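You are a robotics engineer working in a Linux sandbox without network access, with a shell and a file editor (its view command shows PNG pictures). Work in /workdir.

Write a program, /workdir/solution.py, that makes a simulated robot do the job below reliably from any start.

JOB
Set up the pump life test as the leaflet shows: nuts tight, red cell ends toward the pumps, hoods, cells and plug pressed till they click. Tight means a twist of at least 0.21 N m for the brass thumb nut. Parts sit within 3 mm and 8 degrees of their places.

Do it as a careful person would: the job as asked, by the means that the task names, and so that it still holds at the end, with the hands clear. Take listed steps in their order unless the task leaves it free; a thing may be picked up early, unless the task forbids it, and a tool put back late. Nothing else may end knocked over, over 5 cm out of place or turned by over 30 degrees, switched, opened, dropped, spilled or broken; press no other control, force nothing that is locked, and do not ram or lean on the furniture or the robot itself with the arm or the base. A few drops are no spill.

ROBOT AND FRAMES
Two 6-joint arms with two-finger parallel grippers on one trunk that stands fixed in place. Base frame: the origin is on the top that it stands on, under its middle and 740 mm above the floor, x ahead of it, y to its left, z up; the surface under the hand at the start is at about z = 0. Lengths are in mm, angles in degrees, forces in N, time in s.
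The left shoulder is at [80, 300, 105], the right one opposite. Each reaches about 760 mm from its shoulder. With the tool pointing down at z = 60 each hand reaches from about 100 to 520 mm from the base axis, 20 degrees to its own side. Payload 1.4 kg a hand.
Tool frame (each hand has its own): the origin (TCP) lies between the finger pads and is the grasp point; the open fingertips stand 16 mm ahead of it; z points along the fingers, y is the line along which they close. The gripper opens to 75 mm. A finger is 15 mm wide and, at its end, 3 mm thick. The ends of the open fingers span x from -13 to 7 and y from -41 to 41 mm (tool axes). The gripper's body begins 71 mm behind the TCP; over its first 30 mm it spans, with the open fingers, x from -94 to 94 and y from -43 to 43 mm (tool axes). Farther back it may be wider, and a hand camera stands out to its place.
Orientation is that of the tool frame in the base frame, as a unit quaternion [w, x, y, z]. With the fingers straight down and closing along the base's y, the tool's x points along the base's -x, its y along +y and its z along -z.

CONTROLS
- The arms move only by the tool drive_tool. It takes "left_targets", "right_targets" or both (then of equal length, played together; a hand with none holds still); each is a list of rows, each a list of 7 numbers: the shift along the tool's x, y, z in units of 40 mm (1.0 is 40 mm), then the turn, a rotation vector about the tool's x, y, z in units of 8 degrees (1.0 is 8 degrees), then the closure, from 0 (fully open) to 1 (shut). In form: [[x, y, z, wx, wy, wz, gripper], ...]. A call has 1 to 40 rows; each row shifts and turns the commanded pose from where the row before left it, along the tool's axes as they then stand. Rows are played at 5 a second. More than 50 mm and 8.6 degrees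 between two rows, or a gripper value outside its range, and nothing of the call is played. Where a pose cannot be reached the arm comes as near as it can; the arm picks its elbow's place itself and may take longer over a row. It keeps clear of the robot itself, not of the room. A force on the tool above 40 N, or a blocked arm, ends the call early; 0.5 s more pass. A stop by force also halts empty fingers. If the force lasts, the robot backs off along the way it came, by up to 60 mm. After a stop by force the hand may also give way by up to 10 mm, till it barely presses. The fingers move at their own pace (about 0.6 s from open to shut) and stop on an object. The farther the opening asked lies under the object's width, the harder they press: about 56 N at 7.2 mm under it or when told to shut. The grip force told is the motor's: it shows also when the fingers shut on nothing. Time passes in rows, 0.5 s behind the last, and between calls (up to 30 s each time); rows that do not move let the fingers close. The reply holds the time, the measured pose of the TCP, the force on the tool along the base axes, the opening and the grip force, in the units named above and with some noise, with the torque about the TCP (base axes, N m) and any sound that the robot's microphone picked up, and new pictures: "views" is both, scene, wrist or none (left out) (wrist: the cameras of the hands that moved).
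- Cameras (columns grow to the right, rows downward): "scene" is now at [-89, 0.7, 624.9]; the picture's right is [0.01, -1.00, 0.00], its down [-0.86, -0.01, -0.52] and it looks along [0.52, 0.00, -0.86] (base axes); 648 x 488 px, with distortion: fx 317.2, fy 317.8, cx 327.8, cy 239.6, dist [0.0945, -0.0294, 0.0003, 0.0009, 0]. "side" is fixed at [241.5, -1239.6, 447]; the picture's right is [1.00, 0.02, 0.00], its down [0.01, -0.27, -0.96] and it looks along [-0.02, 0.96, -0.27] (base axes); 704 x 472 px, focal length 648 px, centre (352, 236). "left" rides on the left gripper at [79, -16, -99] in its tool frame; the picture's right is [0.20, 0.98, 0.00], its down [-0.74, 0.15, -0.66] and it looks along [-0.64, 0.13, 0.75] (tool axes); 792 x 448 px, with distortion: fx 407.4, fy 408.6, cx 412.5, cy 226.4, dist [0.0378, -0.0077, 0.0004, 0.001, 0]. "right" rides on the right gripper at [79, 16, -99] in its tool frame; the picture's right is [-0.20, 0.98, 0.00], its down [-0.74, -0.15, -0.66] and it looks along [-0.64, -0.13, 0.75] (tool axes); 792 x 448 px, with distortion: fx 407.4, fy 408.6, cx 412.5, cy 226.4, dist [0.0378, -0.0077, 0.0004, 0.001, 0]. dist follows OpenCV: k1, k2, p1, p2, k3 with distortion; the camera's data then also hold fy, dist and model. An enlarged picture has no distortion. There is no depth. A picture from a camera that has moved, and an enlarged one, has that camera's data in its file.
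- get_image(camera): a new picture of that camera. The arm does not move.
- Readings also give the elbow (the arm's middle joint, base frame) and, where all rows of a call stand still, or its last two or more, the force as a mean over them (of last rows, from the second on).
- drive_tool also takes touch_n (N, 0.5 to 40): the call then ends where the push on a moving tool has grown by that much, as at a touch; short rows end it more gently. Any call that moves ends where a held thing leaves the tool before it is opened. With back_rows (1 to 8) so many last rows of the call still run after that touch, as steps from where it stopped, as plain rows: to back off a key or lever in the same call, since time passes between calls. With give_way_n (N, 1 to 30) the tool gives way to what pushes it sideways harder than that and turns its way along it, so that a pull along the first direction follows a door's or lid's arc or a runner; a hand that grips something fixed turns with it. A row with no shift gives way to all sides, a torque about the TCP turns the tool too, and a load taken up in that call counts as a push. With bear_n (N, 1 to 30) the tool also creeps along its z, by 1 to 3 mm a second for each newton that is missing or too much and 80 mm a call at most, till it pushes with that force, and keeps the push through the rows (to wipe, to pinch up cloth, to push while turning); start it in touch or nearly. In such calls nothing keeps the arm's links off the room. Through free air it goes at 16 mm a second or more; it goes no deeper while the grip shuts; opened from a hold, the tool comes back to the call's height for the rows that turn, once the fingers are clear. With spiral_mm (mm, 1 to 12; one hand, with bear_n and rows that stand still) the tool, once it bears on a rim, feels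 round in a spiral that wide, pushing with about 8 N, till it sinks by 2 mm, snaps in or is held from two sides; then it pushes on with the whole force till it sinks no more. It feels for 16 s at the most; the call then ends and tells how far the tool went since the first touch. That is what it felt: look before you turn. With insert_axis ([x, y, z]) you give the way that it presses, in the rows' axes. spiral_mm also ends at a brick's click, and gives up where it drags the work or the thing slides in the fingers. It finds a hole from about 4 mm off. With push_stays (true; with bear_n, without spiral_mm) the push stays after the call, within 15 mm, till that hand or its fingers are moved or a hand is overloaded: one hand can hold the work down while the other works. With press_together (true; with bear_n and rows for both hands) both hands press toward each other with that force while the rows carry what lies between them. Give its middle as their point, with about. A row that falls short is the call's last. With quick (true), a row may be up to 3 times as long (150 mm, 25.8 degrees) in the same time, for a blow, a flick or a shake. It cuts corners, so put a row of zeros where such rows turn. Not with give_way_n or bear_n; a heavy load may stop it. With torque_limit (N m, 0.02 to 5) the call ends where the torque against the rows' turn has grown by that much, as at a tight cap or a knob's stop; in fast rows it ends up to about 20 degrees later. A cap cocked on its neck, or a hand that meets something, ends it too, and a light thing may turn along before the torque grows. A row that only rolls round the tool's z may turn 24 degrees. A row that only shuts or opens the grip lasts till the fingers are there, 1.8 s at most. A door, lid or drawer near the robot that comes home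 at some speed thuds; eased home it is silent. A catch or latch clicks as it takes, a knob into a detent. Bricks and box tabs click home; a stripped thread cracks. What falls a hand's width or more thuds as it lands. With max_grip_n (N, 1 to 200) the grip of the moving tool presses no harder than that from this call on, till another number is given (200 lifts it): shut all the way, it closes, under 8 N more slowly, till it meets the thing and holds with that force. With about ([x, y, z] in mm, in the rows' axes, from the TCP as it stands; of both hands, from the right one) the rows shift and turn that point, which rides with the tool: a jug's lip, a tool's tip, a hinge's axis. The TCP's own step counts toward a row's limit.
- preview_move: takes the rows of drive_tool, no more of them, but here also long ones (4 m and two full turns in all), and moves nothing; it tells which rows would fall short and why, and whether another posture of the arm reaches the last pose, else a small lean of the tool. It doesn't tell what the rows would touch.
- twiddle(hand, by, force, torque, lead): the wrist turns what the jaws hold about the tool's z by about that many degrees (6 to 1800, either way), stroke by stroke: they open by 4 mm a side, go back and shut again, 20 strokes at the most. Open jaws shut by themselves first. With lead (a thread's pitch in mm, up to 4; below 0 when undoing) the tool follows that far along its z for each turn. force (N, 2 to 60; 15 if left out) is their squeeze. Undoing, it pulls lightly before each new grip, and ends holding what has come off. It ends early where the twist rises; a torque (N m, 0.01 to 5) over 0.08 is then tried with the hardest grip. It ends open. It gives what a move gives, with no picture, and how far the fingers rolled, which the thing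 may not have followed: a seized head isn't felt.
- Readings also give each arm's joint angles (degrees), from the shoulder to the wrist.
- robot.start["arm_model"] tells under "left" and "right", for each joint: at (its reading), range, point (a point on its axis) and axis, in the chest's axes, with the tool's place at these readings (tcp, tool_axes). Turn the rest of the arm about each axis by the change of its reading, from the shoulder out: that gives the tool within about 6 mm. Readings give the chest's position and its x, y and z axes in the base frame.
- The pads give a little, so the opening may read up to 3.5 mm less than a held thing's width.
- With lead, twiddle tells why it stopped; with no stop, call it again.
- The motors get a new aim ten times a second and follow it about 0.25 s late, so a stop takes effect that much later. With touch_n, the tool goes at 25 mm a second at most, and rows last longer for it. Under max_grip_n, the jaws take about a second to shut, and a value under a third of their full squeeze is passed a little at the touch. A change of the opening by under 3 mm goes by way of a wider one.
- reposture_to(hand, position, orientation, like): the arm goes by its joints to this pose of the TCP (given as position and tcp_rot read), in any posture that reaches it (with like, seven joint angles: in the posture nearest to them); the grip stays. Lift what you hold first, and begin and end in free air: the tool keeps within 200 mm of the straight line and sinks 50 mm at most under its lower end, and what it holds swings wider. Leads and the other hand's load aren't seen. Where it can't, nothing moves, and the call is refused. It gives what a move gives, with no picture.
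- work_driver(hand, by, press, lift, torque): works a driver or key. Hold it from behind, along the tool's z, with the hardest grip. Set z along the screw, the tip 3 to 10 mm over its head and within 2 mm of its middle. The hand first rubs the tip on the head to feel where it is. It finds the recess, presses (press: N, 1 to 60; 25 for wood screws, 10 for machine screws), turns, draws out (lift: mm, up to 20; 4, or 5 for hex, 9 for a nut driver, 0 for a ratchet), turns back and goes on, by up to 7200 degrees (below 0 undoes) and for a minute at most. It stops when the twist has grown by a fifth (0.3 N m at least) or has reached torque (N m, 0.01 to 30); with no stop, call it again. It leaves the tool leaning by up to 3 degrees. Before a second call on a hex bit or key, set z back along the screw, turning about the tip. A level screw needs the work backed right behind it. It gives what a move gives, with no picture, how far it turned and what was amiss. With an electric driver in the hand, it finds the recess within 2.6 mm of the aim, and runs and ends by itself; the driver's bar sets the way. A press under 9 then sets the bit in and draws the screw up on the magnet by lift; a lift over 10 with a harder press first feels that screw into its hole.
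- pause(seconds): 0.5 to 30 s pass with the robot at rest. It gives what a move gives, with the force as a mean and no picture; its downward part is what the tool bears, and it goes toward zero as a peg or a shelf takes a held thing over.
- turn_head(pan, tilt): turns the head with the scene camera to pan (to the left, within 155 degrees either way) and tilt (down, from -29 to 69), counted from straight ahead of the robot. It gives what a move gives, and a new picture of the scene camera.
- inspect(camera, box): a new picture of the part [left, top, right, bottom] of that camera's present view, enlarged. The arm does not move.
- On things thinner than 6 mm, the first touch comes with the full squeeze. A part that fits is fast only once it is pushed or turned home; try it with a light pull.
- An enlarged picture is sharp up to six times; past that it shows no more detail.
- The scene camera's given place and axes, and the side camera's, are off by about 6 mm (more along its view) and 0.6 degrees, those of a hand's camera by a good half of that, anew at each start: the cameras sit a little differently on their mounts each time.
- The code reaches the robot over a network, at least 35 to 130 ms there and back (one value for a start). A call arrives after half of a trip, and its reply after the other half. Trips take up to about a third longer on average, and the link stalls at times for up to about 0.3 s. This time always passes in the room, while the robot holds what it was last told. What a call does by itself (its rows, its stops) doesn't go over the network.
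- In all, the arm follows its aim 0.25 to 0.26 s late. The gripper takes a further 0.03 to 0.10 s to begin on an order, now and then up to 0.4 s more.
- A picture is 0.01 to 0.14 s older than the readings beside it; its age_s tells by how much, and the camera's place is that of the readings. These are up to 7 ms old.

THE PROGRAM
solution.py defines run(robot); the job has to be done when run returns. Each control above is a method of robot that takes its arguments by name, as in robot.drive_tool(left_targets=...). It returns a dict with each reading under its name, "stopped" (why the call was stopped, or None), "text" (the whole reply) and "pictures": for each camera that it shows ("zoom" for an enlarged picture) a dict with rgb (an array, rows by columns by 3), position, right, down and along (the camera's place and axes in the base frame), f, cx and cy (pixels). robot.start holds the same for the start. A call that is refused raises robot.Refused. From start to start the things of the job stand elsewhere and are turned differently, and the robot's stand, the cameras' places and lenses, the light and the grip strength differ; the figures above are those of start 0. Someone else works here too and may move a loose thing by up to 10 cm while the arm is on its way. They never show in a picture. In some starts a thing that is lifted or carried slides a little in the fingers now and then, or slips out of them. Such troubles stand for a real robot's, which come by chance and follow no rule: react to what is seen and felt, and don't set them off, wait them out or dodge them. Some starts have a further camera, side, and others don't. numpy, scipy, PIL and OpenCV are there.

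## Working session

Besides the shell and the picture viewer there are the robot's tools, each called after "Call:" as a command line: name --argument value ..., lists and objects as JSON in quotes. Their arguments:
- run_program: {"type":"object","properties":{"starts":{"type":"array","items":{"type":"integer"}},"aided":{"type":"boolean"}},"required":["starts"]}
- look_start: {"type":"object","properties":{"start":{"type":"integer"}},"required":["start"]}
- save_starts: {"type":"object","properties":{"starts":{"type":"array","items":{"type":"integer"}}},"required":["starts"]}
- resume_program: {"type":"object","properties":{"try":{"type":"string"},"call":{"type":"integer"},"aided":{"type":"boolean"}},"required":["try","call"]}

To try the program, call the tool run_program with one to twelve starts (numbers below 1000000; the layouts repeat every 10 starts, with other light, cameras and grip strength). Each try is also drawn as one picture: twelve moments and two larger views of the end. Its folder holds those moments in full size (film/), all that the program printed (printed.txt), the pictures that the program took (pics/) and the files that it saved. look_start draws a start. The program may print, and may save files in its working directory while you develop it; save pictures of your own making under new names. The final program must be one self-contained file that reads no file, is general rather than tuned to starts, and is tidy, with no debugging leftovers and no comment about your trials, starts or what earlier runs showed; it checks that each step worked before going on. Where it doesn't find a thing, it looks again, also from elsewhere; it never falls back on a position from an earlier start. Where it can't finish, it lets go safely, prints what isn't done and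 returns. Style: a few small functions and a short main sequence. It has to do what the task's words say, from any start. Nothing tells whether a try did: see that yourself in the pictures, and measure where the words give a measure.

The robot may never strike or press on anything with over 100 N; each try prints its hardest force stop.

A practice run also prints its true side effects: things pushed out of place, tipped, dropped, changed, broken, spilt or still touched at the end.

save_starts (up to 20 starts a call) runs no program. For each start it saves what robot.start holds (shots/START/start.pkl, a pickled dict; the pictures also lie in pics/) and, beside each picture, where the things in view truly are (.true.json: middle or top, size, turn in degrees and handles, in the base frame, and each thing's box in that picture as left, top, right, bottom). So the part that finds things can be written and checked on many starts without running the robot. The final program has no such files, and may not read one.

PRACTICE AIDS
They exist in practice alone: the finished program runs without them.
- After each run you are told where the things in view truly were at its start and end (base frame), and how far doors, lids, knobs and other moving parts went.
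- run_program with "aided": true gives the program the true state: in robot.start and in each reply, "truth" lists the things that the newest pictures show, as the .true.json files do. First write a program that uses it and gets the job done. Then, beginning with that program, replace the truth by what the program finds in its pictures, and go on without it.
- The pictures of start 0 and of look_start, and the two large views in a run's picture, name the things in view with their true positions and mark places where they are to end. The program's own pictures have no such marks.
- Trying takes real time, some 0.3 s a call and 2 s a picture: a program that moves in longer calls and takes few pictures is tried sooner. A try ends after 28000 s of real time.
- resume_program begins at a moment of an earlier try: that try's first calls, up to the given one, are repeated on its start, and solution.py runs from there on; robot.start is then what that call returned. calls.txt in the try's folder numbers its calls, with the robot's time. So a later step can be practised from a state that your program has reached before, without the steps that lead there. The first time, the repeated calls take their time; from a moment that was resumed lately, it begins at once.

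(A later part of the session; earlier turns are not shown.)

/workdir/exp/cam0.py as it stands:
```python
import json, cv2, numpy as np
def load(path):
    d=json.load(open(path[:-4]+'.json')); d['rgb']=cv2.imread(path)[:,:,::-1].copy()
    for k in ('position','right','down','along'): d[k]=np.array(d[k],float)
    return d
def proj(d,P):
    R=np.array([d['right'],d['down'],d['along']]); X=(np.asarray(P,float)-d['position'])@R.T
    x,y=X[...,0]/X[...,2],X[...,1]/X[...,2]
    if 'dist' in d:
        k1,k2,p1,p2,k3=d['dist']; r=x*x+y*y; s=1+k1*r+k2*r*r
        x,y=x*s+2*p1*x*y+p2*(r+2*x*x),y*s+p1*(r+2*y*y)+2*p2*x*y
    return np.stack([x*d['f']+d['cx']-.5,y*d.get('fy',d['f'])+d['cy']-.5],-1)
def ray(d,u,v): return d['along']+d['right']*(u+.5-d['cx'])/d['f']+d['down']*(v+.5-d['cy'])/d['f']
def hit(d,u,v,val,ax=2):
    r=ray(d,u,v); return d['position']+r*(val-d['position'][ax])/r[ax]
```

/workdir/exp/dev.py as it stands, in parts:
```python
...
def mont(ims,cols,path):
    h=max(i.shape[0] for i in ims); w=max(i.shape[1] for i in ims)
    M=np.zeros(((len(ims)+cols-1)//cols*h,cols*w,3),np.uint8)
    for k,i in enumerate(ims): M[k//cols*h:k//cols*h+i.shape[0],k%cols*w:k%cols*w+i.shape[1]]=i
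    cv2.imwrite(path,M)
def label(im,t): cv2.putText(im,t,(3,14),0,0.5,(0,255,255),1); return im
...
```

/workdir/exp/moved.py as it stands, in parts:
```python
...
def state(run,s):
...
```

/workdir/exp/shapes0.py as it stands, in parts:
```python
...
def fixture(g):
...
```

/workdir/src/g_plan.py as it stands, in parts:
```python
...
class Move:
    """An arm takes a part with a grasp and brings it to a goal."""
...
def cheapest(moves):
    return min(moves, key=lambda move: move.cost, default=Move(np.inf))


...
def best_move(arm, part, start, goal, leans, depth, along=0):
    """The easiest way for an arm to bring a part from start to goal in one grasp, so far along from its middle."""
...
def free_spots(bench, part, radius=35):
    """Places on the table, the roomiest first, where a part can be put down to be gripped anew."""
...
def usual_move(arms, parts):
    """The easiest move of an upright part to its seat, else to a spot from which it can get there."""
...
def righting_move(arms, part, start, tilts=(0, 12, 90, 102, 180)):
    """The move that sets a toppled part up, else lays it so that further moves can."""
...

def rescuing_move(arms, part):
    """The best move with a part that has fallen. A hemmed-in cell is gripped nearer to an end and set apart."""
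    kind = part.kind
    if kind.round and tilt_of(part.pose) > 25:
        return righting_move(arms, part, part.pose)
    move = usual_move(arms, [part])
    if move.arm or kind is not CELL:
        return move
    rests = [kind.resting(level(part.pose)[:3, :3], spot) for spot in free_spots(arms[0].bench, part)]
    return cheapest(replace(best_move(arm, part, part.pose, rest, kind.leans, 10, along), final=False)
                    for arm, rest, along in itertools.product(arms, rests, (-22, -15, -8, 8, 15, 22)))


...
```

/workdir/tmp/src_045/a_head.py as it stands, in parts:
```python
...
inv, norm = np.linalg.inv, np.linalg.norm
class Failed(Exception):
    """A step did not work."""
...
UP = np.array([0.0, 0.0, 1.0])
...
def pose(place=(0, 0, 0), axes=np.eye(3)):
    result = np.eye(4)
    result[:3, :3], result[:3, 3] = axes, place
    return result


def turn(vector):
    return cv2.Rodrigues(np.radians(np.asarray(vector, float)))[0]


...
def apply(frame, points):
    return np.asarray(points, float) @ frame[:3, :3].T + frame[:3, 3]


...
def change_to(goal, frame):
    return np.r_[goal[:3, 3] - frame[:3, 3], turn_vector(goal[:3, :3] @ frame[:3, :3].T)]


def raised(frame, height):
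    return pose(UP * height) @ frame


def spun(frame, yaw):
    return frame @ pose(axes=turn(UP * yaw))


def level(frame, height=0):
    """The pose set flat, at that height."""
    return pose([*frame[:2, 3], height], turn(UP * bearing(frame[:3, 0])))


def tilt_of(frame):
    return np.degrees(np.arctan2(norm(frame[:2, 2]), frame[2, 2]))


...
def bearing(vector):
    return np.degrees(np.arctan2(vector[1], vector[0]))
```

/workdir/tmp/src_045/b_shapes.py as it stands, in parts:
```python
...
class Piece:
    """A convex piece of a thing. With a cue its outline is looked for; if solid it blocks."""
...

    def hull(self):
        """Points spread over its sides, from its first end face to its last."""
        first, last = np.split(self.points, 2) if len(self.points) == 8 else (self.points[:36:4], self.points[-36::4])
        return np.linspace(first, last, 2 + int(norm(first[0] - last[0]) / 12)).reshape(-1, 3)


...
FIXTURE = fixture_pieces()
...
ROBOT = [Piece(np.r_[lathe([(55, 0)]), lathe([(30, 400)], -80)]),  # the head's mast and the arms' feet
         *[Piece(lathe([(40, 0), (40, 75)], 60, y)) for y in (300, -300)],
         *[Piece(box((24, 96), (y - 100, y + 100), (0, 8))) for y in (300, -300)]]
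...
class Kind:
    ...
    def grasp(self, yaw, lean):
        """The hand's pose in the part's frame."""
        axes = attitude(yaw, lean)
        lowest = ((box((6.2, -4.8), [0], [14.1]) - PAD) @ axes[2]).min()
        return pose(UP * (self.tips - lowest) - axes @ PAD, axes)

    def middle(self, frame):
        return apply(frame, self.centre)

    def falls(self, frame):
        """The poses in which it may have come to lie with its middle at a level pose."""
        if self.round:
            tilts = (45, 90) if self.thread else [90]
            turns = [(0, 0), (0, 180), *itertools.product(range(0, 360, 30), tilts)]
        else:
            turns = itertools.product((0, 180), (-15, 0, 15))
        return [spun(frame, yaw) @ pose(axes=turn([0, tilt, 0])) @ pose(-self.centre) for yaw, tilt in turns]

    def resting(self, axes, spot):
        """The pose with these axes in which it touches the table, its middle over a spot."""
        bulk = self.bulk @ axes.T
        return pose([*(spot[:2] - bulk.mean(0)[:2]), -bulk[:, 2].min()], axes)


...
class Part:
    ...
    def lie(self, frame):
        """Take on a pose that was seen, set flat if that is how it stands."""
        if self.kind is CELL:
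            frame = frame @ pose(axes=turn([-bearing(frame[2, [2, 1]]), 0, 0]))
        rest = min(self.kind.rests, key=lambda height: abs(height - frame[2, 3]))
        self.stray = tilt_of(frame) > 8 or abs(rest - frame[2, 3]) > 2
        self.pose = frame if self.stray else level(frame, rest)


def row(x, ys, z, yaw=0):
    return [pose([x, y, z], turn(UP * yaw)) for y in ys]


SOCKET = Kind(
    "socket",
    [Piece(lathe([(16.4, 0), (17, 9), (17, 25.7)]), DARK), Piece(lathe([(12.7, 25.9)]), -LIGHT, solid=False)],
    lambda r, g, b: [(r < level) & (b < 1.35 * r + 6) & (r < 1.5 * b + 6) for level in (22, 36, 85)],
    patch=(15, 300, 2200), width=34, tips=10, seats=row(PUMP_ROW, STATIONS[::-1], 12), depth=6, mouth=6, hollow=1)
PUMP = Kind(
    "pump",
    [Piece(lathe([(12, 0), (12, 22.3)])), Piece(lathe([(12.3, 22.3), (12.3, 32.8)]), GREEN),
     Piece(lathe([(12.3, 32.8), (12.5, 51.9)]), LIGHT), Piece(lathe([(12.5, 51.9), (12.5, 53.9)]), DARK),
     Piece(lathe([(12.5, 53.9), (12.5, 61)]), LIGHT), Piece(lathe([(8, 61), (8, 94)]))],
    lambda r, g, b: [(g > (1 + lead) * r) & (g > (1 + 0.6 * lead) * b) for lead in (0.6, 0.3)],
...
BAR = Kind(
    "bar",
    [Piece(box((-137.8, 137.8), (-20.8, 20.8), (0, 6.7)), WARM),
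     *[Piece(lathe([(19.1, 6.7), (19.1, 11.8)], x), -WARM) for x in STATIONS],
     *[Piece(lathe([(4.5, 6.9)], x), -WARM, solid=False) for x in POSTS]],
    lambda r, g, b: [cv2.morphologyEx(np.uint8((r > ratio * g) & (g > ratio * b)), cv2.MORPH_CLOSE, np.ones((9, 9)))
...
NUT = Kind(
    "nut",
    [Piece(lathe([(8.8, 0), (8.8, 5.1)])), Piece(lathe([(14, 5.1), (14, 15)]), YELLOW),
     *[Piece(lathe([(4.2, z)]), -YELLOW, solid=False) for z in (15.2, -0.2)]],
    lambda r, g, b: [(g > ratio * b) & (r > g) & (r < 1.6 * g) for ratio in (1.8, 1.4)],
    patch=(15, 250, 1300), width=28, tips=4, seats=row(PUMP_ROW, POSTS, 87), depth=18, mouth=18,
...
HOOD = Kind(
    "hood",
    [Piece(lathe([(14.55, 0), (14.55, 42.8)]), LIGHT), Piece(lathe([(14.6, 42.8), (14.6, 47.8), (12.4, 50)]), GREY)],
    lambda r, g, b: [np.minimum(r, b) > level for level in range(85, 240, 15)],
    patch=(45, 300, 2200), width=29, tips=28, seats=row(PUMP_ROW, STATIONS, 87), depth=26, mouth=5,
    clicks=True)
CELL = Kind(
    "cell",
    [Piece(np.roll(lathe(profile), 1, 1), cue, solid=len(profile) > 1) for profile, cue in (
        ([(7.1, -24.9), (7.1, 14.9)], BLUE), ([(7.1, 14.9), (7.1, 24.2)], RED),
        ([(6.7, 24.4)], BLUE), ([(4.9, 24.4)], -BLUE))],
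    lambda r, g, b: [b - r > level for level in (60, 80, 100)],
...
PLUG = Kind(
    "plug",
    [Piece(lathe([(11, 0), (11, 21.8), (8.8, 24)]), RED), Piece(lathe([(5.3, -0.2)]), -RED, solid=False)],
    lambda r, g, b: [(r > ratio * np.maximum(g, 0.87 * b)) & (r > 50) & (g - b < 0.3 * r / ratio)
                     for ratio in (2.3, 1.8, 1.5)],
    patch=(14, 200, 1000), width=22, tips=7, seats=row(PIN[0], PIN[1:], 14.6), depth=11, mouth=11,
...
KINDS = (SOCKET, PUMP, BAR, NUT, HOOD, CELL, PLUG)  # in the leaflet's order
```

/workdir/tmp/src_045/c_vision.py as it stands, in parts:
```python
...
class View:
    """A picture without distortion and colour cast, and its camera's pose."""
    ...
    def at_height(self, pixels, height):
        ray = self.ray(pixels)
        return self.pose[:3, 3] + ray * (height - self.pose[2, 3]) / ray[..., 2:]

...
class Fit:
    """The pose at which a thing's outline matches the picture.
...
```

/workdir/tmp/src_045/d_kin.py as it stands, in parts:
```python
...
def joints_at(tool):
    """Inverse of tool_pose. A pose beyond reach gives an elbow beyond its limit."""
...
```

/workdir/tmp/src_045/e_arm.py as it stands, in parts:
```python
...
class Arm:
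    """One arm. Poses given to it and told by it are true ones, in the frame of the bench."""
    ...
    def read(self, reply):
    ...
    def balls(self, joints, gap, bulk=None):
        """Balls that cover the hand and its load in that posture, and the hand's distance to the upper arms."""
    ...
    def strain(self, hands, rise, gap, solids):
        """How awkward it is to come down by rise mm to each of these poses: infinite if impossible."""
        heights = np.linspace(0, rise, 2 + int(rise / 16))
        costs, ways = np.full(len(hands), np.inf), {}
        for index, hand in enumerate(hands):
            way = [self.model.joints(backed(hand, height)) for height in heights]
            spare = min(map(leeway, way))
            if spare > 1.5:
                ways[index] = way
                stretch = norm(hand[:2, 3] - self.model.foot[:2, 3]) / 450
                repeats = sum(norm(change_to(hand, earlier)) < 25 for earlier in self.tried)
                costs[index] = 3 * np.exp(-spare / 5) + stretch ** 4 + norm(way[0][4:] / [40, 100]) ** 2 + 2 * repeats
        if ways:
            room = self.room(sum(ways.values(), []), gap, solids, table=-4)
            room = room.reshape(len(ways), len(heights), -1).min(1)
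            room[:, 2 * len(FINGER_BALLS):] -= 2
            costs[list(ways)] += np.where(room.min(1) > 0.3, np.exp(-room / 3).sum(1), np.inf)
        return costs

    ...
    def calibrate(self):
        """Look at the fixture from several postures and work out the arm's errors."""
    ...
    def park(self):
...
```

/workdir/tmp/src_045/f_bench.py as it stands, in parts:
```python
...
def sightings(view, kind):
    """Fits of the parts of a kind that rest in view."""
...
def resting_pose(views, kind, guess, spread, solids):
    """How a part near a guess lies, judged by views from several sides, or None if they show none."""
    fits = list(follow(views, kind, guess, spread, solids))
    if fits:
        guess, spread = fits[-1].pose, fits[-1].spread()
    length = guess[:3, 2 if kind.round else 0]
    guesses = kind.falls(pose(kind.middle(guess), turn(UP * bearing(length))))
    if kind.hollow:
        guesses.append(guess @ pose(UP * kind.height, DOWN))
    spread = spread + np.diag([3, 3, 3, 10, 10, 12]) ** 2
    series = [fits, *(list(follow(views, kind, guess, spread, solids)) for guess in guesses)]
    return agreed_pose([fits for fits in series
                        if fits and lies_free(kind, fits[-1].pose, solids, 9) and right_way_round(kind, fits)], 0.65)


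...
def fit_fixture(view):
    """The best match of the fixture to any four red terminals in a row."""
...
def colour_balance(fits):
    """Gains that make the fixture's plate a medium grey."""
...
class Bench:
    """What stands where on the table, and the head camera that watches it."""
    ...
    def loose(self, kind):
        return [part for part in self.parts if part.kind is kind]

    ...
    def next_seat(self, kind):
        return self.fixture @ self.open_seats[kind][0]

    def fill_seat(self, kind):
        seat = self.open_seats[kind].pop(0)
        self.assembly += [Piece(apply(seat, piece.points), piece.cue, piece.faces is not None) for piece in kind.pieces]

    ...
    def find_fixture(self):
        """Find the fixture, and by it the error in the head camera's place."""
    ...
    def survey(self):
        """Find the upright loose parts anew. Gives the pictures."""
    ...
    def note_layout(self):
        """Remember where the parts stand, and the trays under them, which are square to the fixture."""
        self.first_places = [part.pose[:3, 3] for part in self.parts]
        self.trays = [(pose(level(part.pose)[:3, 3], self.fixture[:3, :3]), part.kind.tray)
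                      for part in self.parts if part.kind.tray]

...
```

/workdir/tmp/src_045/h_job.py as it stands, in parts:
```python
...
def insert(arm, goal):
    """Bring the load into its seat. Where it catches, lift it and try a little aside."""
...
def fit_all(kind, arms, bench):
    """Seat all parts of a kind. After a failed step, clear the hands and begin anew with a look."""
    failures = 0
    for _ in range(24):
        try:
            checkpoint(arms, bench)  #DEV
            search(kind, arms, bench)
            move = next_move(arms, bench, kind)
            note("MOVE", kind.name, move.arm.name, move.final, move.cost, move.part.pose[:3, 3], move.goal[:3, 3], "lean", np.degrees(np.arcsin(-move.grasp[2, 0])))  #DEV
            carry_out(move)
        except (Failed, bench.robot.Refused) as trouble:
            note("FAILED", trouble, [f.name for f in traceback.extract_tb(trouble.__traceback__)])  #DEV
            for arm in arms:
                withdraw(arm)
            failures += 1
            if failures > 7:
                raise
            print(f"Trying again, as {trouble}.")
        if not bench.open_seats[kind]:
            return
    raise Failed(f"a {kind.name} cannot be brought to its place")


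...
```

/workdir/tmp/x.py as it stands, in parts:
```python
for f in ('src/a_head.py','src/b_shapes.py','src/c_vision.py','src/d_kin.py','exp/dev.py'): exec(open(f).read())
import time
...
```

```bash
cd /workdir && cat > exp/look46.py <<'E'
import sys,glob,cv2,numpy as np
exec(open('/workdir/exp/dev.py').read().split('def bundle')[0])
key=lambda p:int(p.split('/')[-1].split('_')[0])
d='runs/046_start60914'; Z=sorted(glob.glob(d+'/pics/*_zoom.png'),key=key); H=sorted(glob.glob(d+'/pics/*_right.png')+glob.glob(d+'/pics/*_left.png'),key=key)
print(Z[:5],Z[-3:],H[-3:])
ims=[label(cv2.resize(cv2.imread(p),(640,440)),p.split('/')[-1]) for p in [Z[4],Z[-1],d+'/film/'+sorted(__import__('os').listdir(d+'/film'))[-1],*H[-3:]]]
mont(ims,3,'tmp/x.png')
E
python3 exp/look46.py; cat exp/moved.py
```

```text
['runs/046_start60914/pics/004_zoom.png', 'runs/046_start60914/pics/005_zoom.png', 'runs/046_start60914/pics/006_zoom.png', 'runs/046_start60914/pics/007_zoom.png', 'runs/046_start60914/pics/008_zoom.png'] ['runs/046_start60914/pics/1369_zoom.png', 'runs/046_start60914/pics/1370_zoom.png', 'runs/046_start60914/pics/1371_zoom.png'] ['runs/046_start60914/pics/1411_left.png', 'runs/046_start60914/pics/1415_left.png', 'runs/046_start60914/pics/1429_left.png']
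exec(open('/workdir/exp/off.py').read())
import time
def allows(self, way, further=()):
    for q in [*way,*further]:
        sh,el,m,t=skeleton(q); P=apply(t,SHY_BALLS[:,:3]*[1,self.side,1])
        if (off_segment(P,sh,el)-SHY_BALLS[:,3]).min()<-4: return False
        if (off_segment(P,*self.other_arm)-SHY_BALLS[:,3]).min()<22: return False
    return True
Arm.allows=allows
def state(run,s):
    b=Bench(Rb); vars(b).update(s['b'])
    b.trays=[(p,PUMP.tray if n==2 else BAR.tray) for p,n in s['trays']]
    for n,c in s['filled'].items():
        for _ in range(c): b.fill_seat(K[n])
    b.parts=[Part(K[n],p) for n,p in s['parts']]
    arms=parked_arms(b)
    for a,d in zip(arms,s['arms']): a.model.bracket=d['bracket']; a.model.adopt(d['errors'])
    return b,arms
def case(seed):
    rng=np.random.default_rng(seed)
    runs=[r for r in sorted(glob.glob('runs/028_*')+glob.glob('runs/035_*')) if os.path.exists(r+'/states.pkl')]
    while True:
        run=runs[rng.integers(len(runs))]; S=pickle.load(open(run+'/states.pkl','rb')); call=list(S)[rng.integers(len(S))]
        b,arms=state(run,S[call]); kind=next(k for k in KINDS if b.open_seats[k])
        if b.loose(kind) and kind is not BAR: break
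    part=b.loose(kind)[rng.integers(len(b.loose(kind)))]; old=part.pose
    for _ in range(300):
        place=old[:3,3]*[1,1,0]+turn(UP*rng.uniform(0,360))@[rng.uniform(30,100),0,0]
        part.pose=kind.resting(turn(UP*rng.uniform(-25,25))@old[:3,:3],place)
        pts=apply(part.pose,kind.bulk)
        if distances(np.c_[pts,np.zeros(len(pts))],b.solids(part),-100).min()>6: break
    else: return None
    for o in b.loose(kind):
        if o is not part: b.parts.remove(o); b.fill_seat(kind) if len(b.open_seats[kind])>1 else 0
    return run,b,arms,kind,part,old
import os
if len(sys.argv)>2:
  for seed in range(int(sys.argv[1]),int(sys.argv[2])):
    c=case(seed)
    if not c: continue
    run,b,arms,kind,part,old=c; t=time.time()
    try: m=next_move(arms,b,kind); res='ok %s %.1f %s %s dare%d'%(m.arm.name,m.cost,m.final,'' if m.part is part else 'CLEAR',arms[0].daring)
    except Failed as e: res='FAIL'
    print(seed,run[-9:],kind.name,old[:2,3].round(),part.pose[:2,3].round(),'fx',apply(inv(b.fixture),part.pose[:3,3])[:2].round(),res,'%.0fs'%(time.time()-t),flush=True)
```

View /workdir/tmp/x.png

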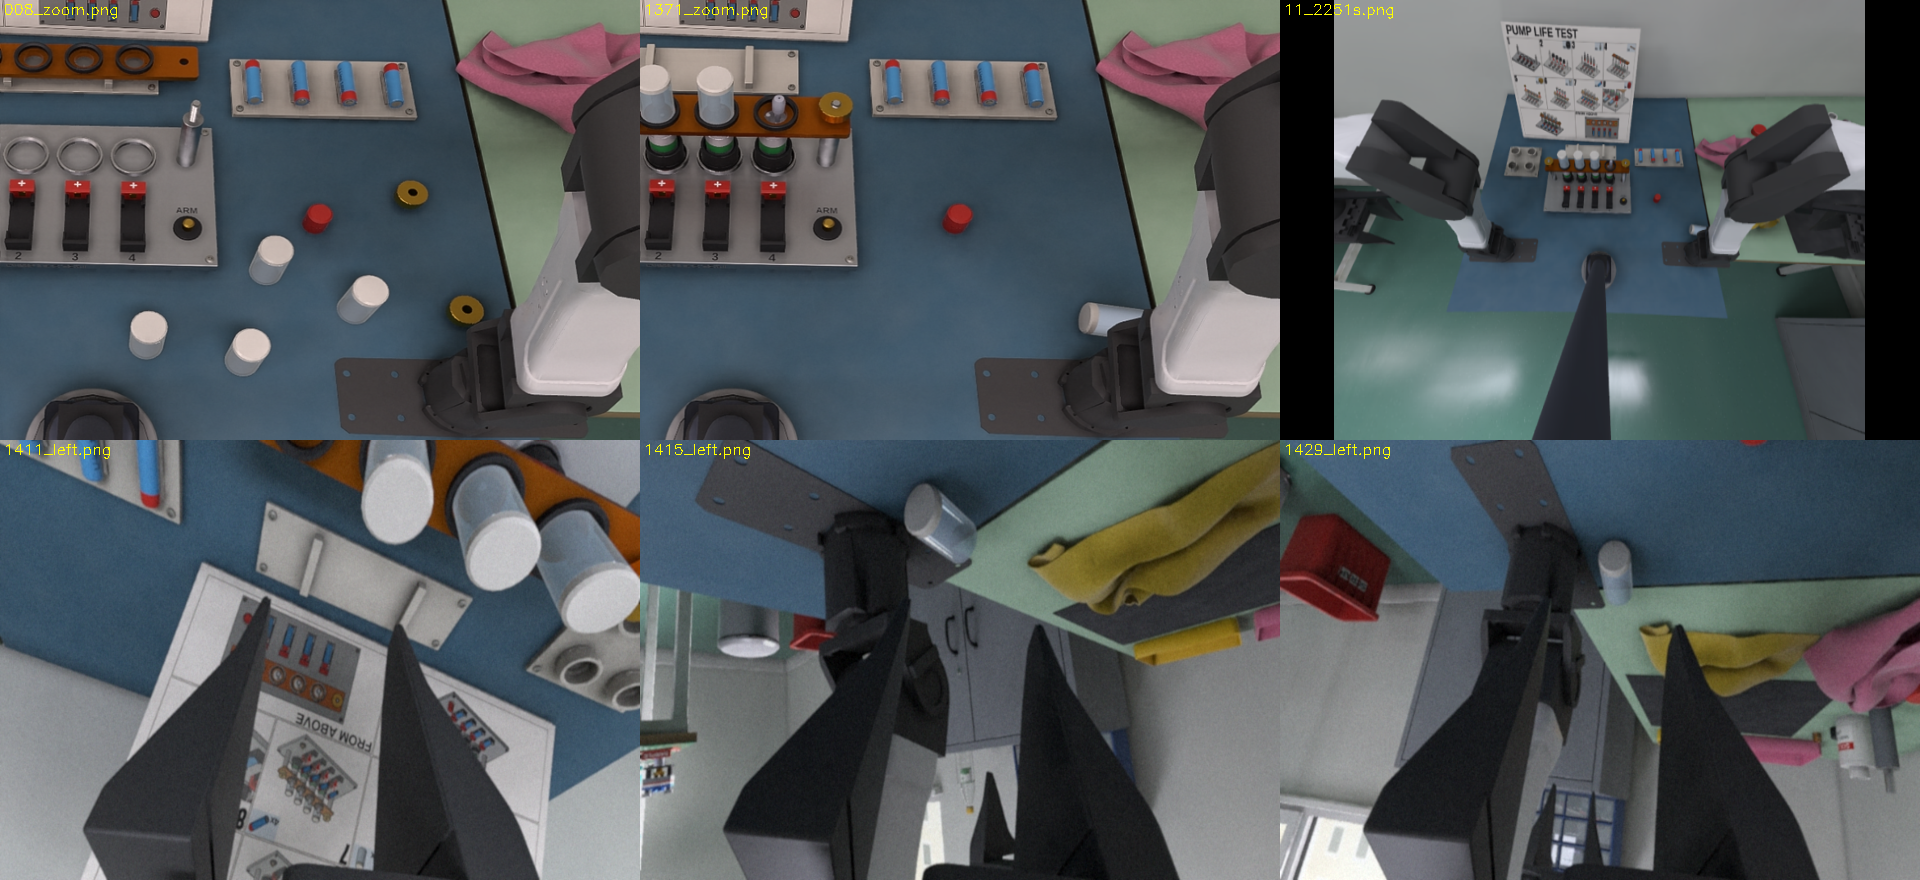

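```bash
cd /workdir && cat > exp/look46.py <<'E'
import sys,glob,cv2,numpy as np
exec(open('/workdir/exp/dev.py').read().split('def bundle')[0])
key=lambda p:int(p.split('/')[-1].split('_')[0])
d='runs/046_start60914'; Z=sorted(glob.glob(d+'/pics/*_zoom.png'),key=key)[4::3]
ims=[label(cv2.resize(cv2.imread(p),(640,440))[190:440,80:560][::1,::1].copy(),p.split('/')[-1]) for p in Z[9:21]]
mont([cv2.resize(i,(400,208)) for i in ims],4,'tmp/x.png')
print([key(p) for p in Z]); print([p.split('/')[-1] for p in sorted(glob.glob(d+'/pics/*t.png'),key=key) if 560<key(p)<960])
E
python3 exp/look46.py
```

```text
[8, 93, 133, 173, 209, 243, 277, 307, 338, 368, 399, 447, 547, 583, 690, 726, 763, 795, 811, 892, 989, 1085, 1182, 1276, 1371]
['562_right.png', '572_right.png', '588_right.png', '598_right.png', '683_right.png', '701_left.png', '711_left.png', '719_left.png', '738_right.png', '747_right.png', '756_right.png', '773_right.png', '781_right.png', '789_right.png', '803_right.png', '815_right.png', '819_right.png', '823_right.png', '831_left.png', '835_left.png', '839_left.png', '846_right.png', '850_right.png', '854_right.png', '862_left.png', '866_left.png', '870_left.png', '896_right.png', '901_right.png', '905_right.png', '909_right.png', '913_right.png', '917_right.png', '924_left.png', '928_left.png', '933_left.png', '937_left.png', '951_left.png']
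```

View /workdir/tmp/x.png

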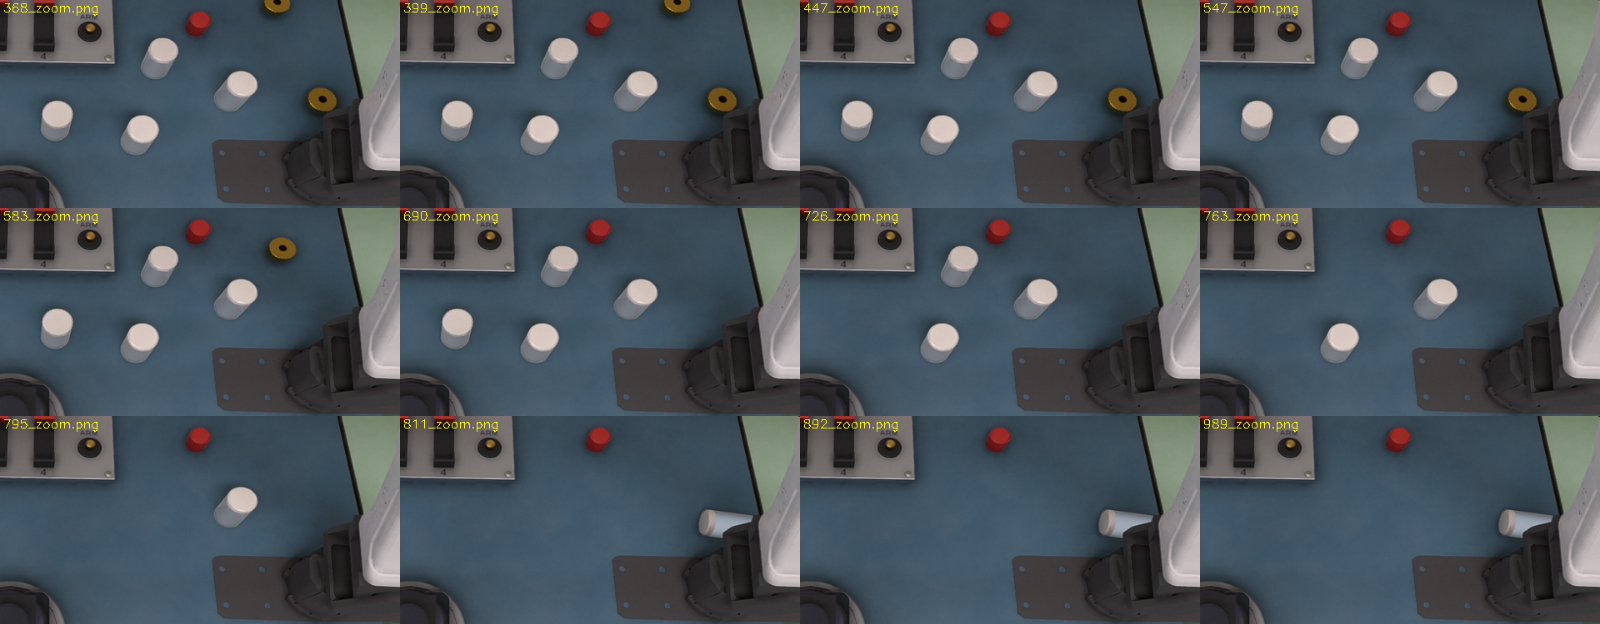

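```bash
cd /workdir && python3 - <<'E'
import json
d='runs/046_start60914'
print(json.load(open(d+'/pics/803_right.json')))
calls=[l.split() for l in open(d+'/calls.txt')]
starts=[i for i in range(len(calls)-2) if all(c[3]=='inspect' for c in calls[i:i+3]) and calls[i-1][3]!='inspect']
a,b=starts[17],starts[18]
print([' '.join(c) for c in calls[a:b+3]])
E
```

```text
{'position': [41.2, -218.8, 156.7], 'right': [0.0537, 0.9979, 0.0353], 'down': [0.5962, -0.0604, 0.8005], 'along': [0.8011, -0.022, -0.5982], 'f': 407.4, 'cx': 412.5, 'cy': 226.4, 'fy': 408.6, 'dist': [0.0378, -0.0077, 0.0004, 0.001, 0], 'model': 'radial', 'age_s': 0.113}
['735 1068.5 s inspect', '736 1068.5 s inspect', '737 1068.6 s inspect', '738 1072.3 s preview_move', '739 1073.2 s preview_move', '740 1073.9 s preview_move', '741 1074.4 s preview_move', '742 1078.2 s drive_tool', '743 1080.2 s drive_tool', '744 1080.2 s get_image', '745 1081.9 s drive_tool', '746 1083.9 s drive_tool', '747 1084.0 s preview_move', '748 1087.7 s drive_tool', '749 1089.7 s drive_tool', '750 1089.7 s inspect', '751 1089.8 s inspect', '752 1089.8 s inspect']
```

View /workdir/runs/046_start60914/pics/803_right.png

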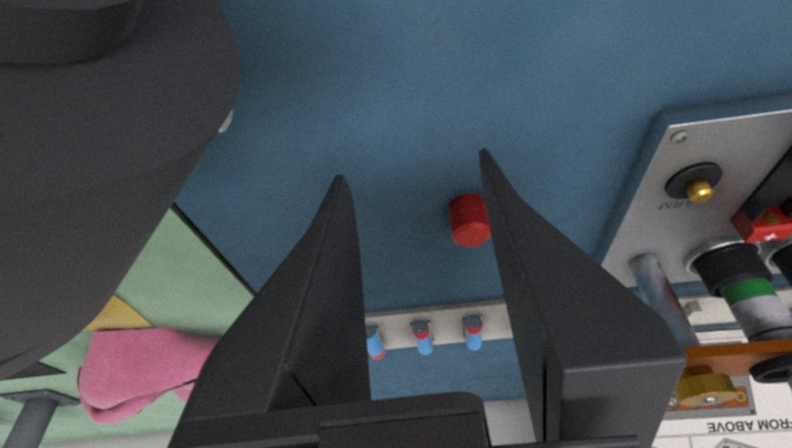

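```bash
cd /workdir && cat > exp/look46.py <<'E'
exec(open('/workdir/exp/off.py').read())
key=lambda p:int(p.split('/')[-1].split('_')[0])
d='runs/046_start60914'
f=fit_fixture(View(load(d+'/pics/005_zoom.png'))); fx=level(f.pose); C=fx@inv(f.pose); bal=colour_balance([f]); print('fixture',fx[:2,3],bearing(fx[:3,0]))
def V(n):
    v=View(load(f'{d}/pics/{n:03d}_zoom.png'),bal); v.pose=C@v.stated; return v
print([x.pose[:3,3].round() for x in sightings(V(795),HOOD)])
v=V(811); g=pose(v.at_height(np.array([475,320])*v.size/[640,440],15),turn([0,0,90]))@pose(axes=turn([0,90,0]))@pose(-HOOD.centre)
x=Fit(v,g,HOOD.pieces,[8,8,.1,.1,.1,8],20,[(pose(),ROBOT)]); print(x.support,x.pose[:3,3].round(1),x.pose[:3,2].round(2))
d='runs/046_start567822'
calls=[l.split() for l in open(d+'/calls.txt')]
starts=[i for i in range(len(calls)-2) if all(c[3]=='inspect' for c in calls[i:i+3]) and calls[i-1][3]!='inspect']+[len(calls)]
print([(int(calls[a][0]),sum(c[3]=='drive_tool' for c in calls[a:b]),sum(c[3]=='get_image' for c in calls[a:b])) for a,b in zip(starts,starts[1:])])
P=sorted(glob.glob(d+'/pics/*.png'),key=key)
last=[p for p,q in zip(P,P[1:]) if 'zoom' not in p and 'zoom' in q][6:22]
mont([label(cv2.resize(cv2.imread(p)[::-1,::-1][60:400,160:600],(330,255),interpolation=cv2.INTER_AREA),f'{key(p)}') for p in last],6,'tmp/x.png')
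E
python3 exp/look46.py
```

```text
fixture [274.78  58.47] -0.21767825115650266
[array([ 156., -209.,   -0.]), array([ 156., -209.,   -0.])]
0.6090675763102764 [ 137.1 -328.9   15. ] [ 0.14  0.99 -0.  ]
[(3, 36, 16), (78, 19, 3), (116, 21, 3), (153, 19, 3), (186, 19, 3), (217, 13, 1), (237, 47, 11), (310, 35, 9), (368, 32, 8), (424, 30, 7), (475, 30, 7), (526, 31, 8), (583, 30, 7), (634, 30, 7), (685, 30, 8), (740, 30, 8), (793, 27, 6), (838, 18, 3), (865, 25, 4), (900, 15, 2), (940, 13, 1), (960, 105, 6), (1081, 6, 1), (1093, 127, 6), (1237, 19, 3), (1271, 20, 3), (1304, 19, 3), (1334, 27, 3), (1370, 25, 3), (1404, 26, 3), (1439, 19, 2), (1569, 24, 3), (1602, 16, 2), (1722, 26, 3), (1758, 21, 3)]
```

View /workdir/tmp/x.png

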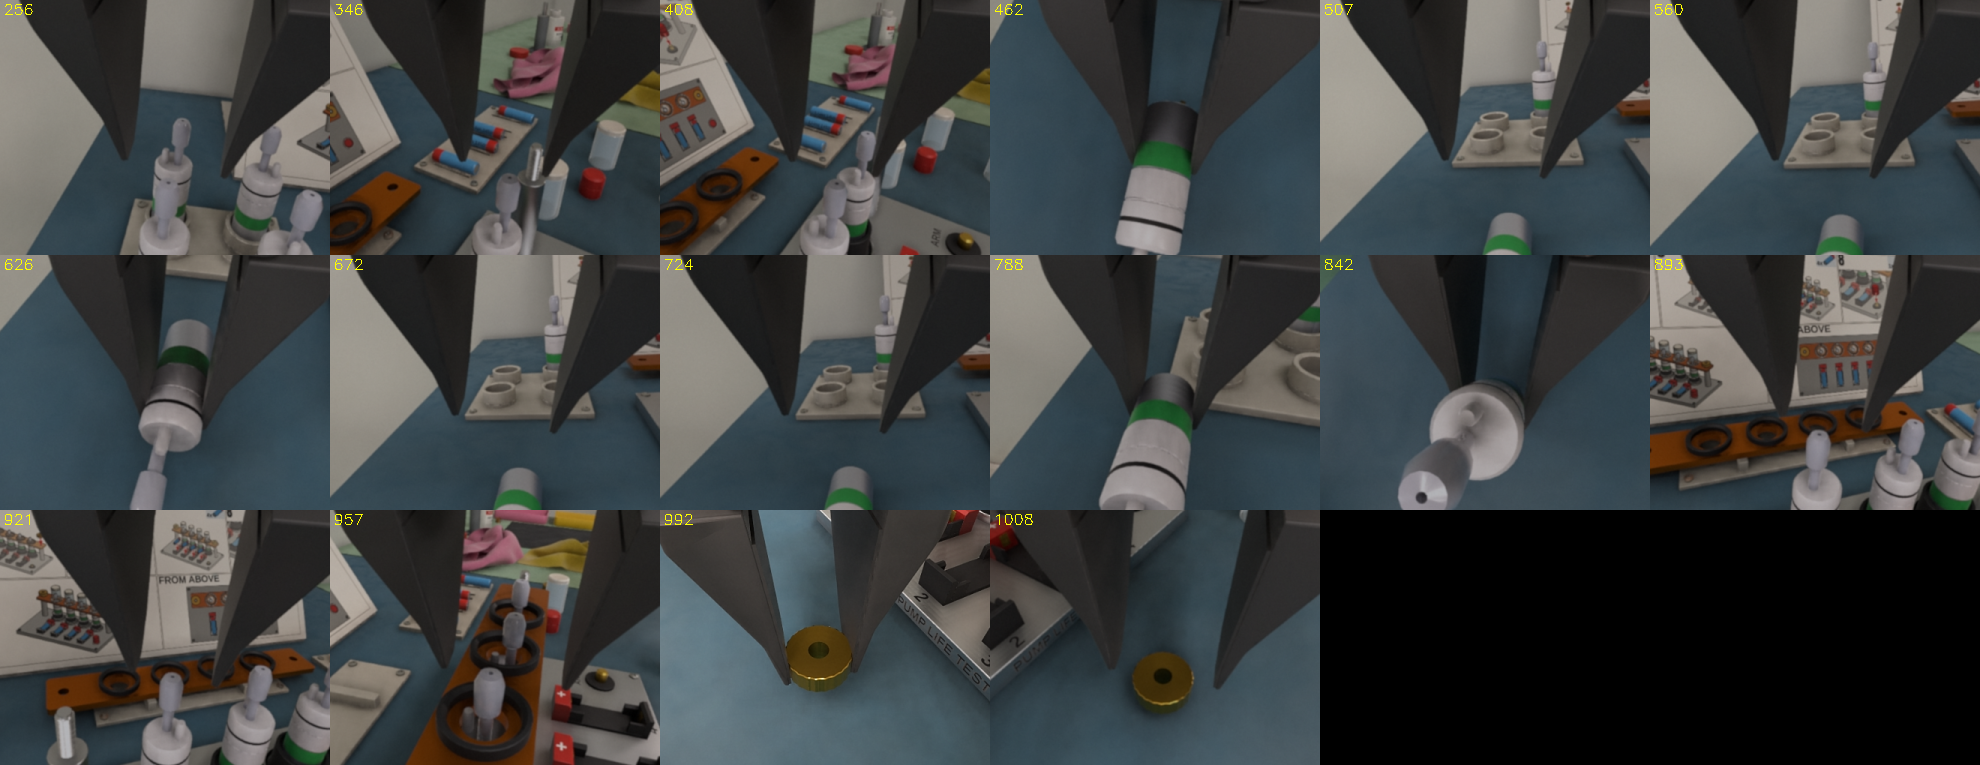

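```bash
cd /workdir && cat > exp/look47.py <<'E'
exec(open('/workdir/exp/off.py').read())
np.set_printoptions(precision=1,suppress=True,linewidth=200)
key=lambda p:int(p.split('/')[-1].split('_')[0])
d='runs/046_start567822'
b=Bench(Rb); a=Arm(Rb,b,'left')
P=sorted(glob.glob(d+'/pics/*.png'),key=key)
ends=[i for i,(p,q) in enumerate(zip(P,P[1:])) if 'zoom' not in p and 'zoom' in q]
for i in ends:
    if not 440<key(P[i])<900: continue
    for p in P[i-2:i+1]:
        if 'left' not in p: continue
        T=View(load(p)).stated@inv(a.model.bracket); q=joints_at(inv(a.model.stand)@T)
        q2=joints_at(inv(a.model.stand)@raised(T,-63))
        if T[2,3]<92 or p==P[i]: print(key(p),T[:3,3],'lean %.0f yaw %.0f'%(180-tilt_of(T),bearing(T[:3,2])),q,'low',q2,'own %.0f'%a.balls(q2,36)[1],'cam z %.0f'%(View(load(p)).stated[2,3]-63))
    print()
E
python3 exp/look47.py; sed -n 455,475p runs/046_start567822/calls.txt | tr '\n' ';'; grep -h "MOVE" runs/0[2-4]*/log.txt | awk '{l=$NF; if (l>42) print $5,$6,$7,l}' | sort | uniq -c | sort -rn | head -12
```

```text
462 [233.  237.   38.2] lean 12 yaw -171 [-13.5   4.9  33.2 -26.8  -4.7   9.4] low [-13.5  12.8  40.7 -42.2  -4.7   9.4] own 49 cam z 90

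494 [207.1 231.1  88. ] lean 3 yaw -50 [-24.3 -16.7  36.8 -22.8  -1.3  -2. ] low [-24.3 -12.8  48.8 -38.7  -1.3  -2. ] own -0 cam z 122
498 [218.1 216.6  89.2] lean 3 yaw -39 [-16.6 -16.8  36.9 -22.9  -1.1  45.5] low [-16.6 -13.   48.9 -38.8  -1.1  45.5] own 58 cam z 126
507 [217.4 229.1  88.8] lean 33 yaw 14 [-42.9 -35.1  49.  -33.6  27.   31.4] low [-42.9 -32.5  62.4 -49.7  27.   31.4] own 5 cam z 67

547 [204.  232.2  86.3] lean 2 yaw -48 [-24.7 -16.9  37.4 -22.7  -0.9  -1.6] low [-24.7 -12.9  49.3 -38.7  -0.9  -1.6] own -2 cam z 121
551 [216.3 217.6  88.5] lean 3 yaw -32 [-16.8 -17.3  37.3 -22.9  -0.8  45.4] low [-16.8 -13.5  49.4 -38.9  -0.8  45.4] own 56 cam z 124
560 [217.1 230.   90.6] lean 33 yaw 14 [-42.7 -35.2  48.6 -33.1  27.   31.2] low [-42.7 -32.8  62.1 -49.   27.   31.2] own 4 cam z 69

603 [218.9 217.9  88.4] lean 3 yaw -37 [-16.4 -16.5  36.8 -23.   -1.   45. ] low [-16.4 -12.6  48.8 -38.9  -1.   45. ] own 59 cam z 125
616 [213.2 238.   85.7] lean 3 yaw -36 [-17.4 -16.7  37.3 -23.7  -1.   13.9] low [-17.4 -12.7  49.3 -39.7  -1.   13.9] own 17 cam z 120
626 [209.  235.6  40.4] lean 4 yaw -37 [-18.2 -15.5  47.  -34.9  -1.2  14.8] low [-18.2  -7.6  57.1 -52.9  -1.2  14.8] own 9 cam z 74

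658 [203.1 231.8  86.5] lean 3 yaw -53 [-24.7 -17.2  37.5 -22.7  -1.3  -1.9] low [-24.7 -13.3  49.5 -38.7  -1.3  -1.9] own -3 cam z 121
662 [214.1 217.8  88.6] lean 3 yaw -41 [-16.7 -17.5  37.5 -22.6  -1.2  45.2] low [-16.7 -13.6  49.6 -38.5  -1.2  45.2] own 54 cam z 125
672 [213.4 229.1  89.4] lean 33 yaw 14 [-43.5 -35.4  48.8 -32.3  27.   32.9] low [-43.5 -33.   62.3 -48.3  27.   32.9] own 6 cam z 68

711 [204.5 232.2  84.9] lean 3 yaw -47 [-24.6 -17.1  37.8 -23.2  -1.   -2. ] low [-24.6 -13.   49.7 -39.2  -1.   -2. ] own -3 cam z 119
715 [214.9 218.8  87.8] lean 3 yaw -34 [-16.5 -17.8  37.8 -23.   -0.9  45.2] low [-16.5 -14.   49.9 -39.   -0.9  45.2] own 54 cam z 124
724 [212.8 229.4  89. ] lean 33 yaw 14 [-43.8 -35.6  49.  -32.3  27.2  33. ] low [-43.8 -33.1  62.5 -48.3  27.2  33. ] own 5 cam z 68

767 [215.1 218.8  86.4] lean 3 yaw -35 [-16.6 -17.2  37.7 -23.1  -0.8  45.1] low [-16.6 -13.1  49.7 -39.   -0.8  45.1] own 55 cam z 123
778 [244.6 237.6  87.8] lean 18 yaw -6 [-18.7 -24.2  41.5 -34.7   3.9  14.7] low [-18.7 -20.9  54.2 -50.7   3.9  14.7] own 14 cam z 97
788 [319.2 301.1  43.4] lean 19 yaw -2 [  0.1  -7.9  40.5 -51.6  -0.8  -4. ] low [  0.1  -0.6  50.  -68.4  -0.8  -4. ] own 55 cam z 50

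823 [296.7 280.   86.5] lean 3 yaw -13 [  3.5  -3.4  26.6 -26.   -0.8  46.9] low [  3.5   0.8  37.5 -41.1  -0.8  46.9] own 116 cam z 123
842 [213.7 246.7  33. ] lean 30 yaw -146 [  1.9  13.4  34.2 -21.4 -15.2  20.2] low [  1.9  23.2  39.2 -36.2 -15.2  20.2] own 62 cam z 97

893 [341.   13.9 144.1] lean 26 yaw -36 [-46.1  14.1  -4.6 -35.1   4.4  11.4] low [-46.1  14.8   8.9 -49.3   4.4  11.4] own 168 cam z 137

455 652.0 s preview_move;456 652.2 s preview_move;457 655.8 s drive_tool;458 657.8 s drive_tool;459 657.9 s get_image;460 658.8 s drive_tool;461 660.8 s drive_tool;462 661.7 s drive_tool;463 662.5 s drive_tool;464 663.3 s drive_tool;465 664.1 s drive_tool;466 664.9 s drive_tool;467 665.8 s drive_tool;468 666.6 s drive_tool;469 667.4 s drive_tool;470 669.0 s drive_tool;471 671.0 s drive_tool;472 671.2 s preview_move;473 675.0 s drive_tool;474 677.0 s drive_tool;475 677.1 s inspect;      1 socket right False 60.73
      1 pump right True 57.64
      1 pump right False 75.74
      1 pump left True 60.97
      1 pump left True 59.49
      1 pump left False 89.3
      1 pump left False 77.78
      1 pump left False 75.72
      1 pump left False 68.54
      1 pump left False 62.79
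      1 pump left False 52.66
      1 pump left False 44.2
```

```bash
cd /workdir && python3 - <<'E'
import sys,re; sys.path.insert(0,'tools'); from ed import sub
sub('b_shapes.py', '''    def hull(self):
''', '''    def moved(self, frame):
        return Piece(apply(frame, self.points), self.cue, self.faces is not None)

    def hull(self):
''', '''        self.pose = frame if self.stray else level(frame, rest)
''', '''        self.pose = frame if self.stray else level(frame, rest)

    def regard_endwise(self):
        """Regard a lying part as a thing that is gripped by its two ends."""
        kind = self.kind
        frame = pose(axes=turn(UP * (bearing(kind.axis(self.pose)) + 90)))
        bulk = apply(inv(frame) @ self.pose, kind.bulk)
        low, size = bulk.min(0), np.ptp(bulk, axis=0)
        frame = frame @ pose(low + size * [0.5, 0.5, 0])
        pieces = [piece.moved(inv(frame) @ self.pose) for piece in kind.pieces]
        self.kind = replace(kind, pieces=pieces, width=size[1], tips=4, round=False)
        self.pose, self.stray = frame, True
''', '''    def falls(self, frame):
''', '''    def axis(self, frame):
        return frame[:3, 2 if self.round else 0]

    def falls(self, frame):
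''')
sub('f_bench.py', "[Piece(apply(seat, piece.points), piece.cue, piece.faces is not None) for piece in kind.pieces]", "[piece.moved(seat) for piece in kind.pieces]",
'''    length = guess[:3, 2 if kind.round else 0]
    guesses = kind.falls(pose(kind.middle(guess), turn(UP * bearing(length))))
''','''    guesses = kind.falls(pose(kind.middle(guess), turn(UP * bearing(kind.axis(guess)))))
''')
sub('e_arm.py', "repeats = sum(norm(change_to(hand, earlier)) < 25 for earlier in self.tried)", "repeats = sum(norm(change_to(hand, earlier)) < 25 for earlier in self.tried) ** 2")
sub('h_job.py', "    for _ in range(24):\n", "    for _ in range(30):\n", "if failures > 7:", "if failures > 9:")
s=open('src/g_plan.py').read()
s=s[:s.index('def rescuing_move')]+'''def aside_move(arms, part, yaws=(0,), alongs=(0,), radius=35):
    """The easiest move of a part to a free spot, turning it by one of these yaws."""
    kind = part.kind
    rests = [kind.resting(spun(level(part.pose), yaw)[:3, :3], spot)
             for spot in free_spots(arms[0].bench, part, radius) for yaw in yaws]
    return cheapest(replace(best_move(arm, part, part.pose, rest, kind.leans, 10, along), final=False)
                    for arm, rest, along in itertools.product(arms, rests, alongs))


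def rescuing_move(arms, part):
    """The best move with a part that has fallen. A hemmed-in cell is gripped nearer to an end and set apart."""
    if part.kind.round and tilt_of(part.pose) > 25:
        return righting_move(arms, part, part.pose)
    move = usual_move(arms, [part])
    return move if move.arm or part.kind is not CELL else aside_move(arms, part, alongs=(-22, -15, -8, 8, 15, 22))


def onward_move(arms, parts):
    """The best move with one of these parts. Fallen ones go first, unless they are hard to get at."""
    waiting = [part for part in parts if not part.stray and part.pose[2, 3] == part.kind.rests[0]]
    best = cheapest(rescuing_move(arms, part) for part in parts if part not in waiting)
    return cheapest([best, usual_move(arms, waiting)]) if waiting and best.cost > 15 else best


def clearing_move(arms, parts):
    """The move that takes a loose neighbour, the nearest that can be gripped, away from these parts."""
    apart = {other: min(norm((other.pose - part.pose)[:2, 3]) for part in parts) for other in arms[0].bench.parts
             if other not in parts and not other.stray and other.kind is not BAR}
    moves = (aside_move(arms, other, radius=50) for other in sorted(apart, key=apart.get) if apart[other] < 90)
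    return next((move for move in moves if move.arm), Move(np.inf))


def endwise_move(arms, parts):
    """The move that takes one of these parts, lying close along something, by its two ends to a free spot."""
    for part in parts:
        if part.kind in (SOCKET, NUT, HOOD, CELL, PLUG) and abs(part.kind.axis(part.pose)[2]) < 0.15:
            part.regard_endwise()
    return cheapest(aside_move(arms, part, range(0, 180, 45)) for part in parts if part.kind not in KINDS)


def next_move(arms, bench, kind):
    """The best move for a kind of part, as far from the robot's own body as can be."""
    in_seat = [part for part in bench.loose(kind) if norm((part.pose - bench.next_seat(kind))[:2, 3]) < 15]
    parts = in_seat or bench.loose(kind)
    if not parts:
        raise Failed(f"no loose {kind.name} was found")
    for plan in (onward_move, clearing_move, endwise_move):
        for margins in ((1.4, 0), (1.0, 10), (0.4, 16), (0, 24)):
            for arm in arms:
                arm.caution, arm.daring = margins
            move = plan(arms, parts)
            if move.arm:
                return move
    raise Failed(f"no {kind.name} can be gripped")


'''
open('src/g_plan.py','w').write(s)
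E
cat > exp/end1.py <<'E'
import sys; sys.argv=sys.argv[:1]
exec(open('/workdir/exp/moved.py').read())
S=pickle.load(open('runs/042_start284/states.pkl','rb'))
def go(kind,P):
    b,arms=state('',S[max(S)]); b.parts=[]; b.open_seats[kind]=kind.seats[-1:]; b.assembly=list(FIXTURE)
    for k in KINDS[:KINDS.index(kind)+1]:
        b.open_seats[k]=list(k.seats)
        while len(b.open_seats[k])>(k is kind): b.fill_seat(k)
    p=Part(kind,P); p.lie(P(b)); b.parts.append(p); t=time.time()
    try: m=next_move(arms,b,kind); print(kind.name,m.arm.name,round(m.cost,1),m.final,'endwise' if m.part.kind not in KINDS else '',m.part.kind.width,arms[0].daring,'lean',round(np.degrees(np.arcsin(-m.grasp[2,0]))),m.goal[:3,3].round(),round(time.time()-t))
    except Failed as e: print(e,round(time.time()-t))
lying=lambda k,x,y,yaw:k.resting(turn(UP*yaw)@(turn([0,90,0]) if k.round else np.eye(3)),np.array([x,y,0]))
go(HOOD,lambda b:lying(HOOD,141,-298,82))
go(PLUG,lambda b:lying(PLUG,135,-300,90))
go(HOOD,lambda b:b.fixture@lying(HOOD,-95,0,90))
go(CELL,lambda b:b.fixture@lying(CELL,-87.2,0,90))
go(HOOD,lambda b:lying(HOOD,230,-200,30))
E
python3 exp/end1.py
cat > exp/h_mid.py <<'E'
_prepare_mid = prepare; _run_mid = run
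def run(robot):
    st = dict(robot.pause(seconds=0.5)); st['pictures'] = {n: robot.get_image(camera=n)['pictures'][n] for n in ('scene','left','right')}
    robot.start = st; _run_mid(robot)
def prepare(robot, bench):
    for k in KINDS:
        for _ in range(FILLED.get(k.name, 0)): bench.fill_seat(k)
    arms = [Arm(robot, bench, name) for name in ("left", "right")]
    bench.find_fixture(); bench.survey(); bench.note_layout()
    bench.trays = [(bench.fixture @ pose([160, 0, 0]), BAR.tray)] + [(bench.fixture @ pose([x, y, 0]), PUMP.tray) for x in (80, 140) for y in (220, 280)]
    for arm in arms:
        arm.calibrate(); arm.park()
    return arms
E
python3 tools/build.py "ONLY=['hood']; FILLED=dict(socket=4,pump=4,bar=1,nut=2,hood=3)" exp/h_only.py exp/h_mid.py
```

```text
hood right 6.9 False  29 10 lean -54 [ 190. -254.   15.] 5
no plug can be gripped 7
hood left 6.9 True  29 0 lean -52 [301. -20.  87.] 1
cell right 3.2 False endwise 49.1 0 lean 26 [122. -30.   0.] 136
hood right 1.7 True  29 0 lean 60 [301. -20.  87.] 1
1923 lines
```

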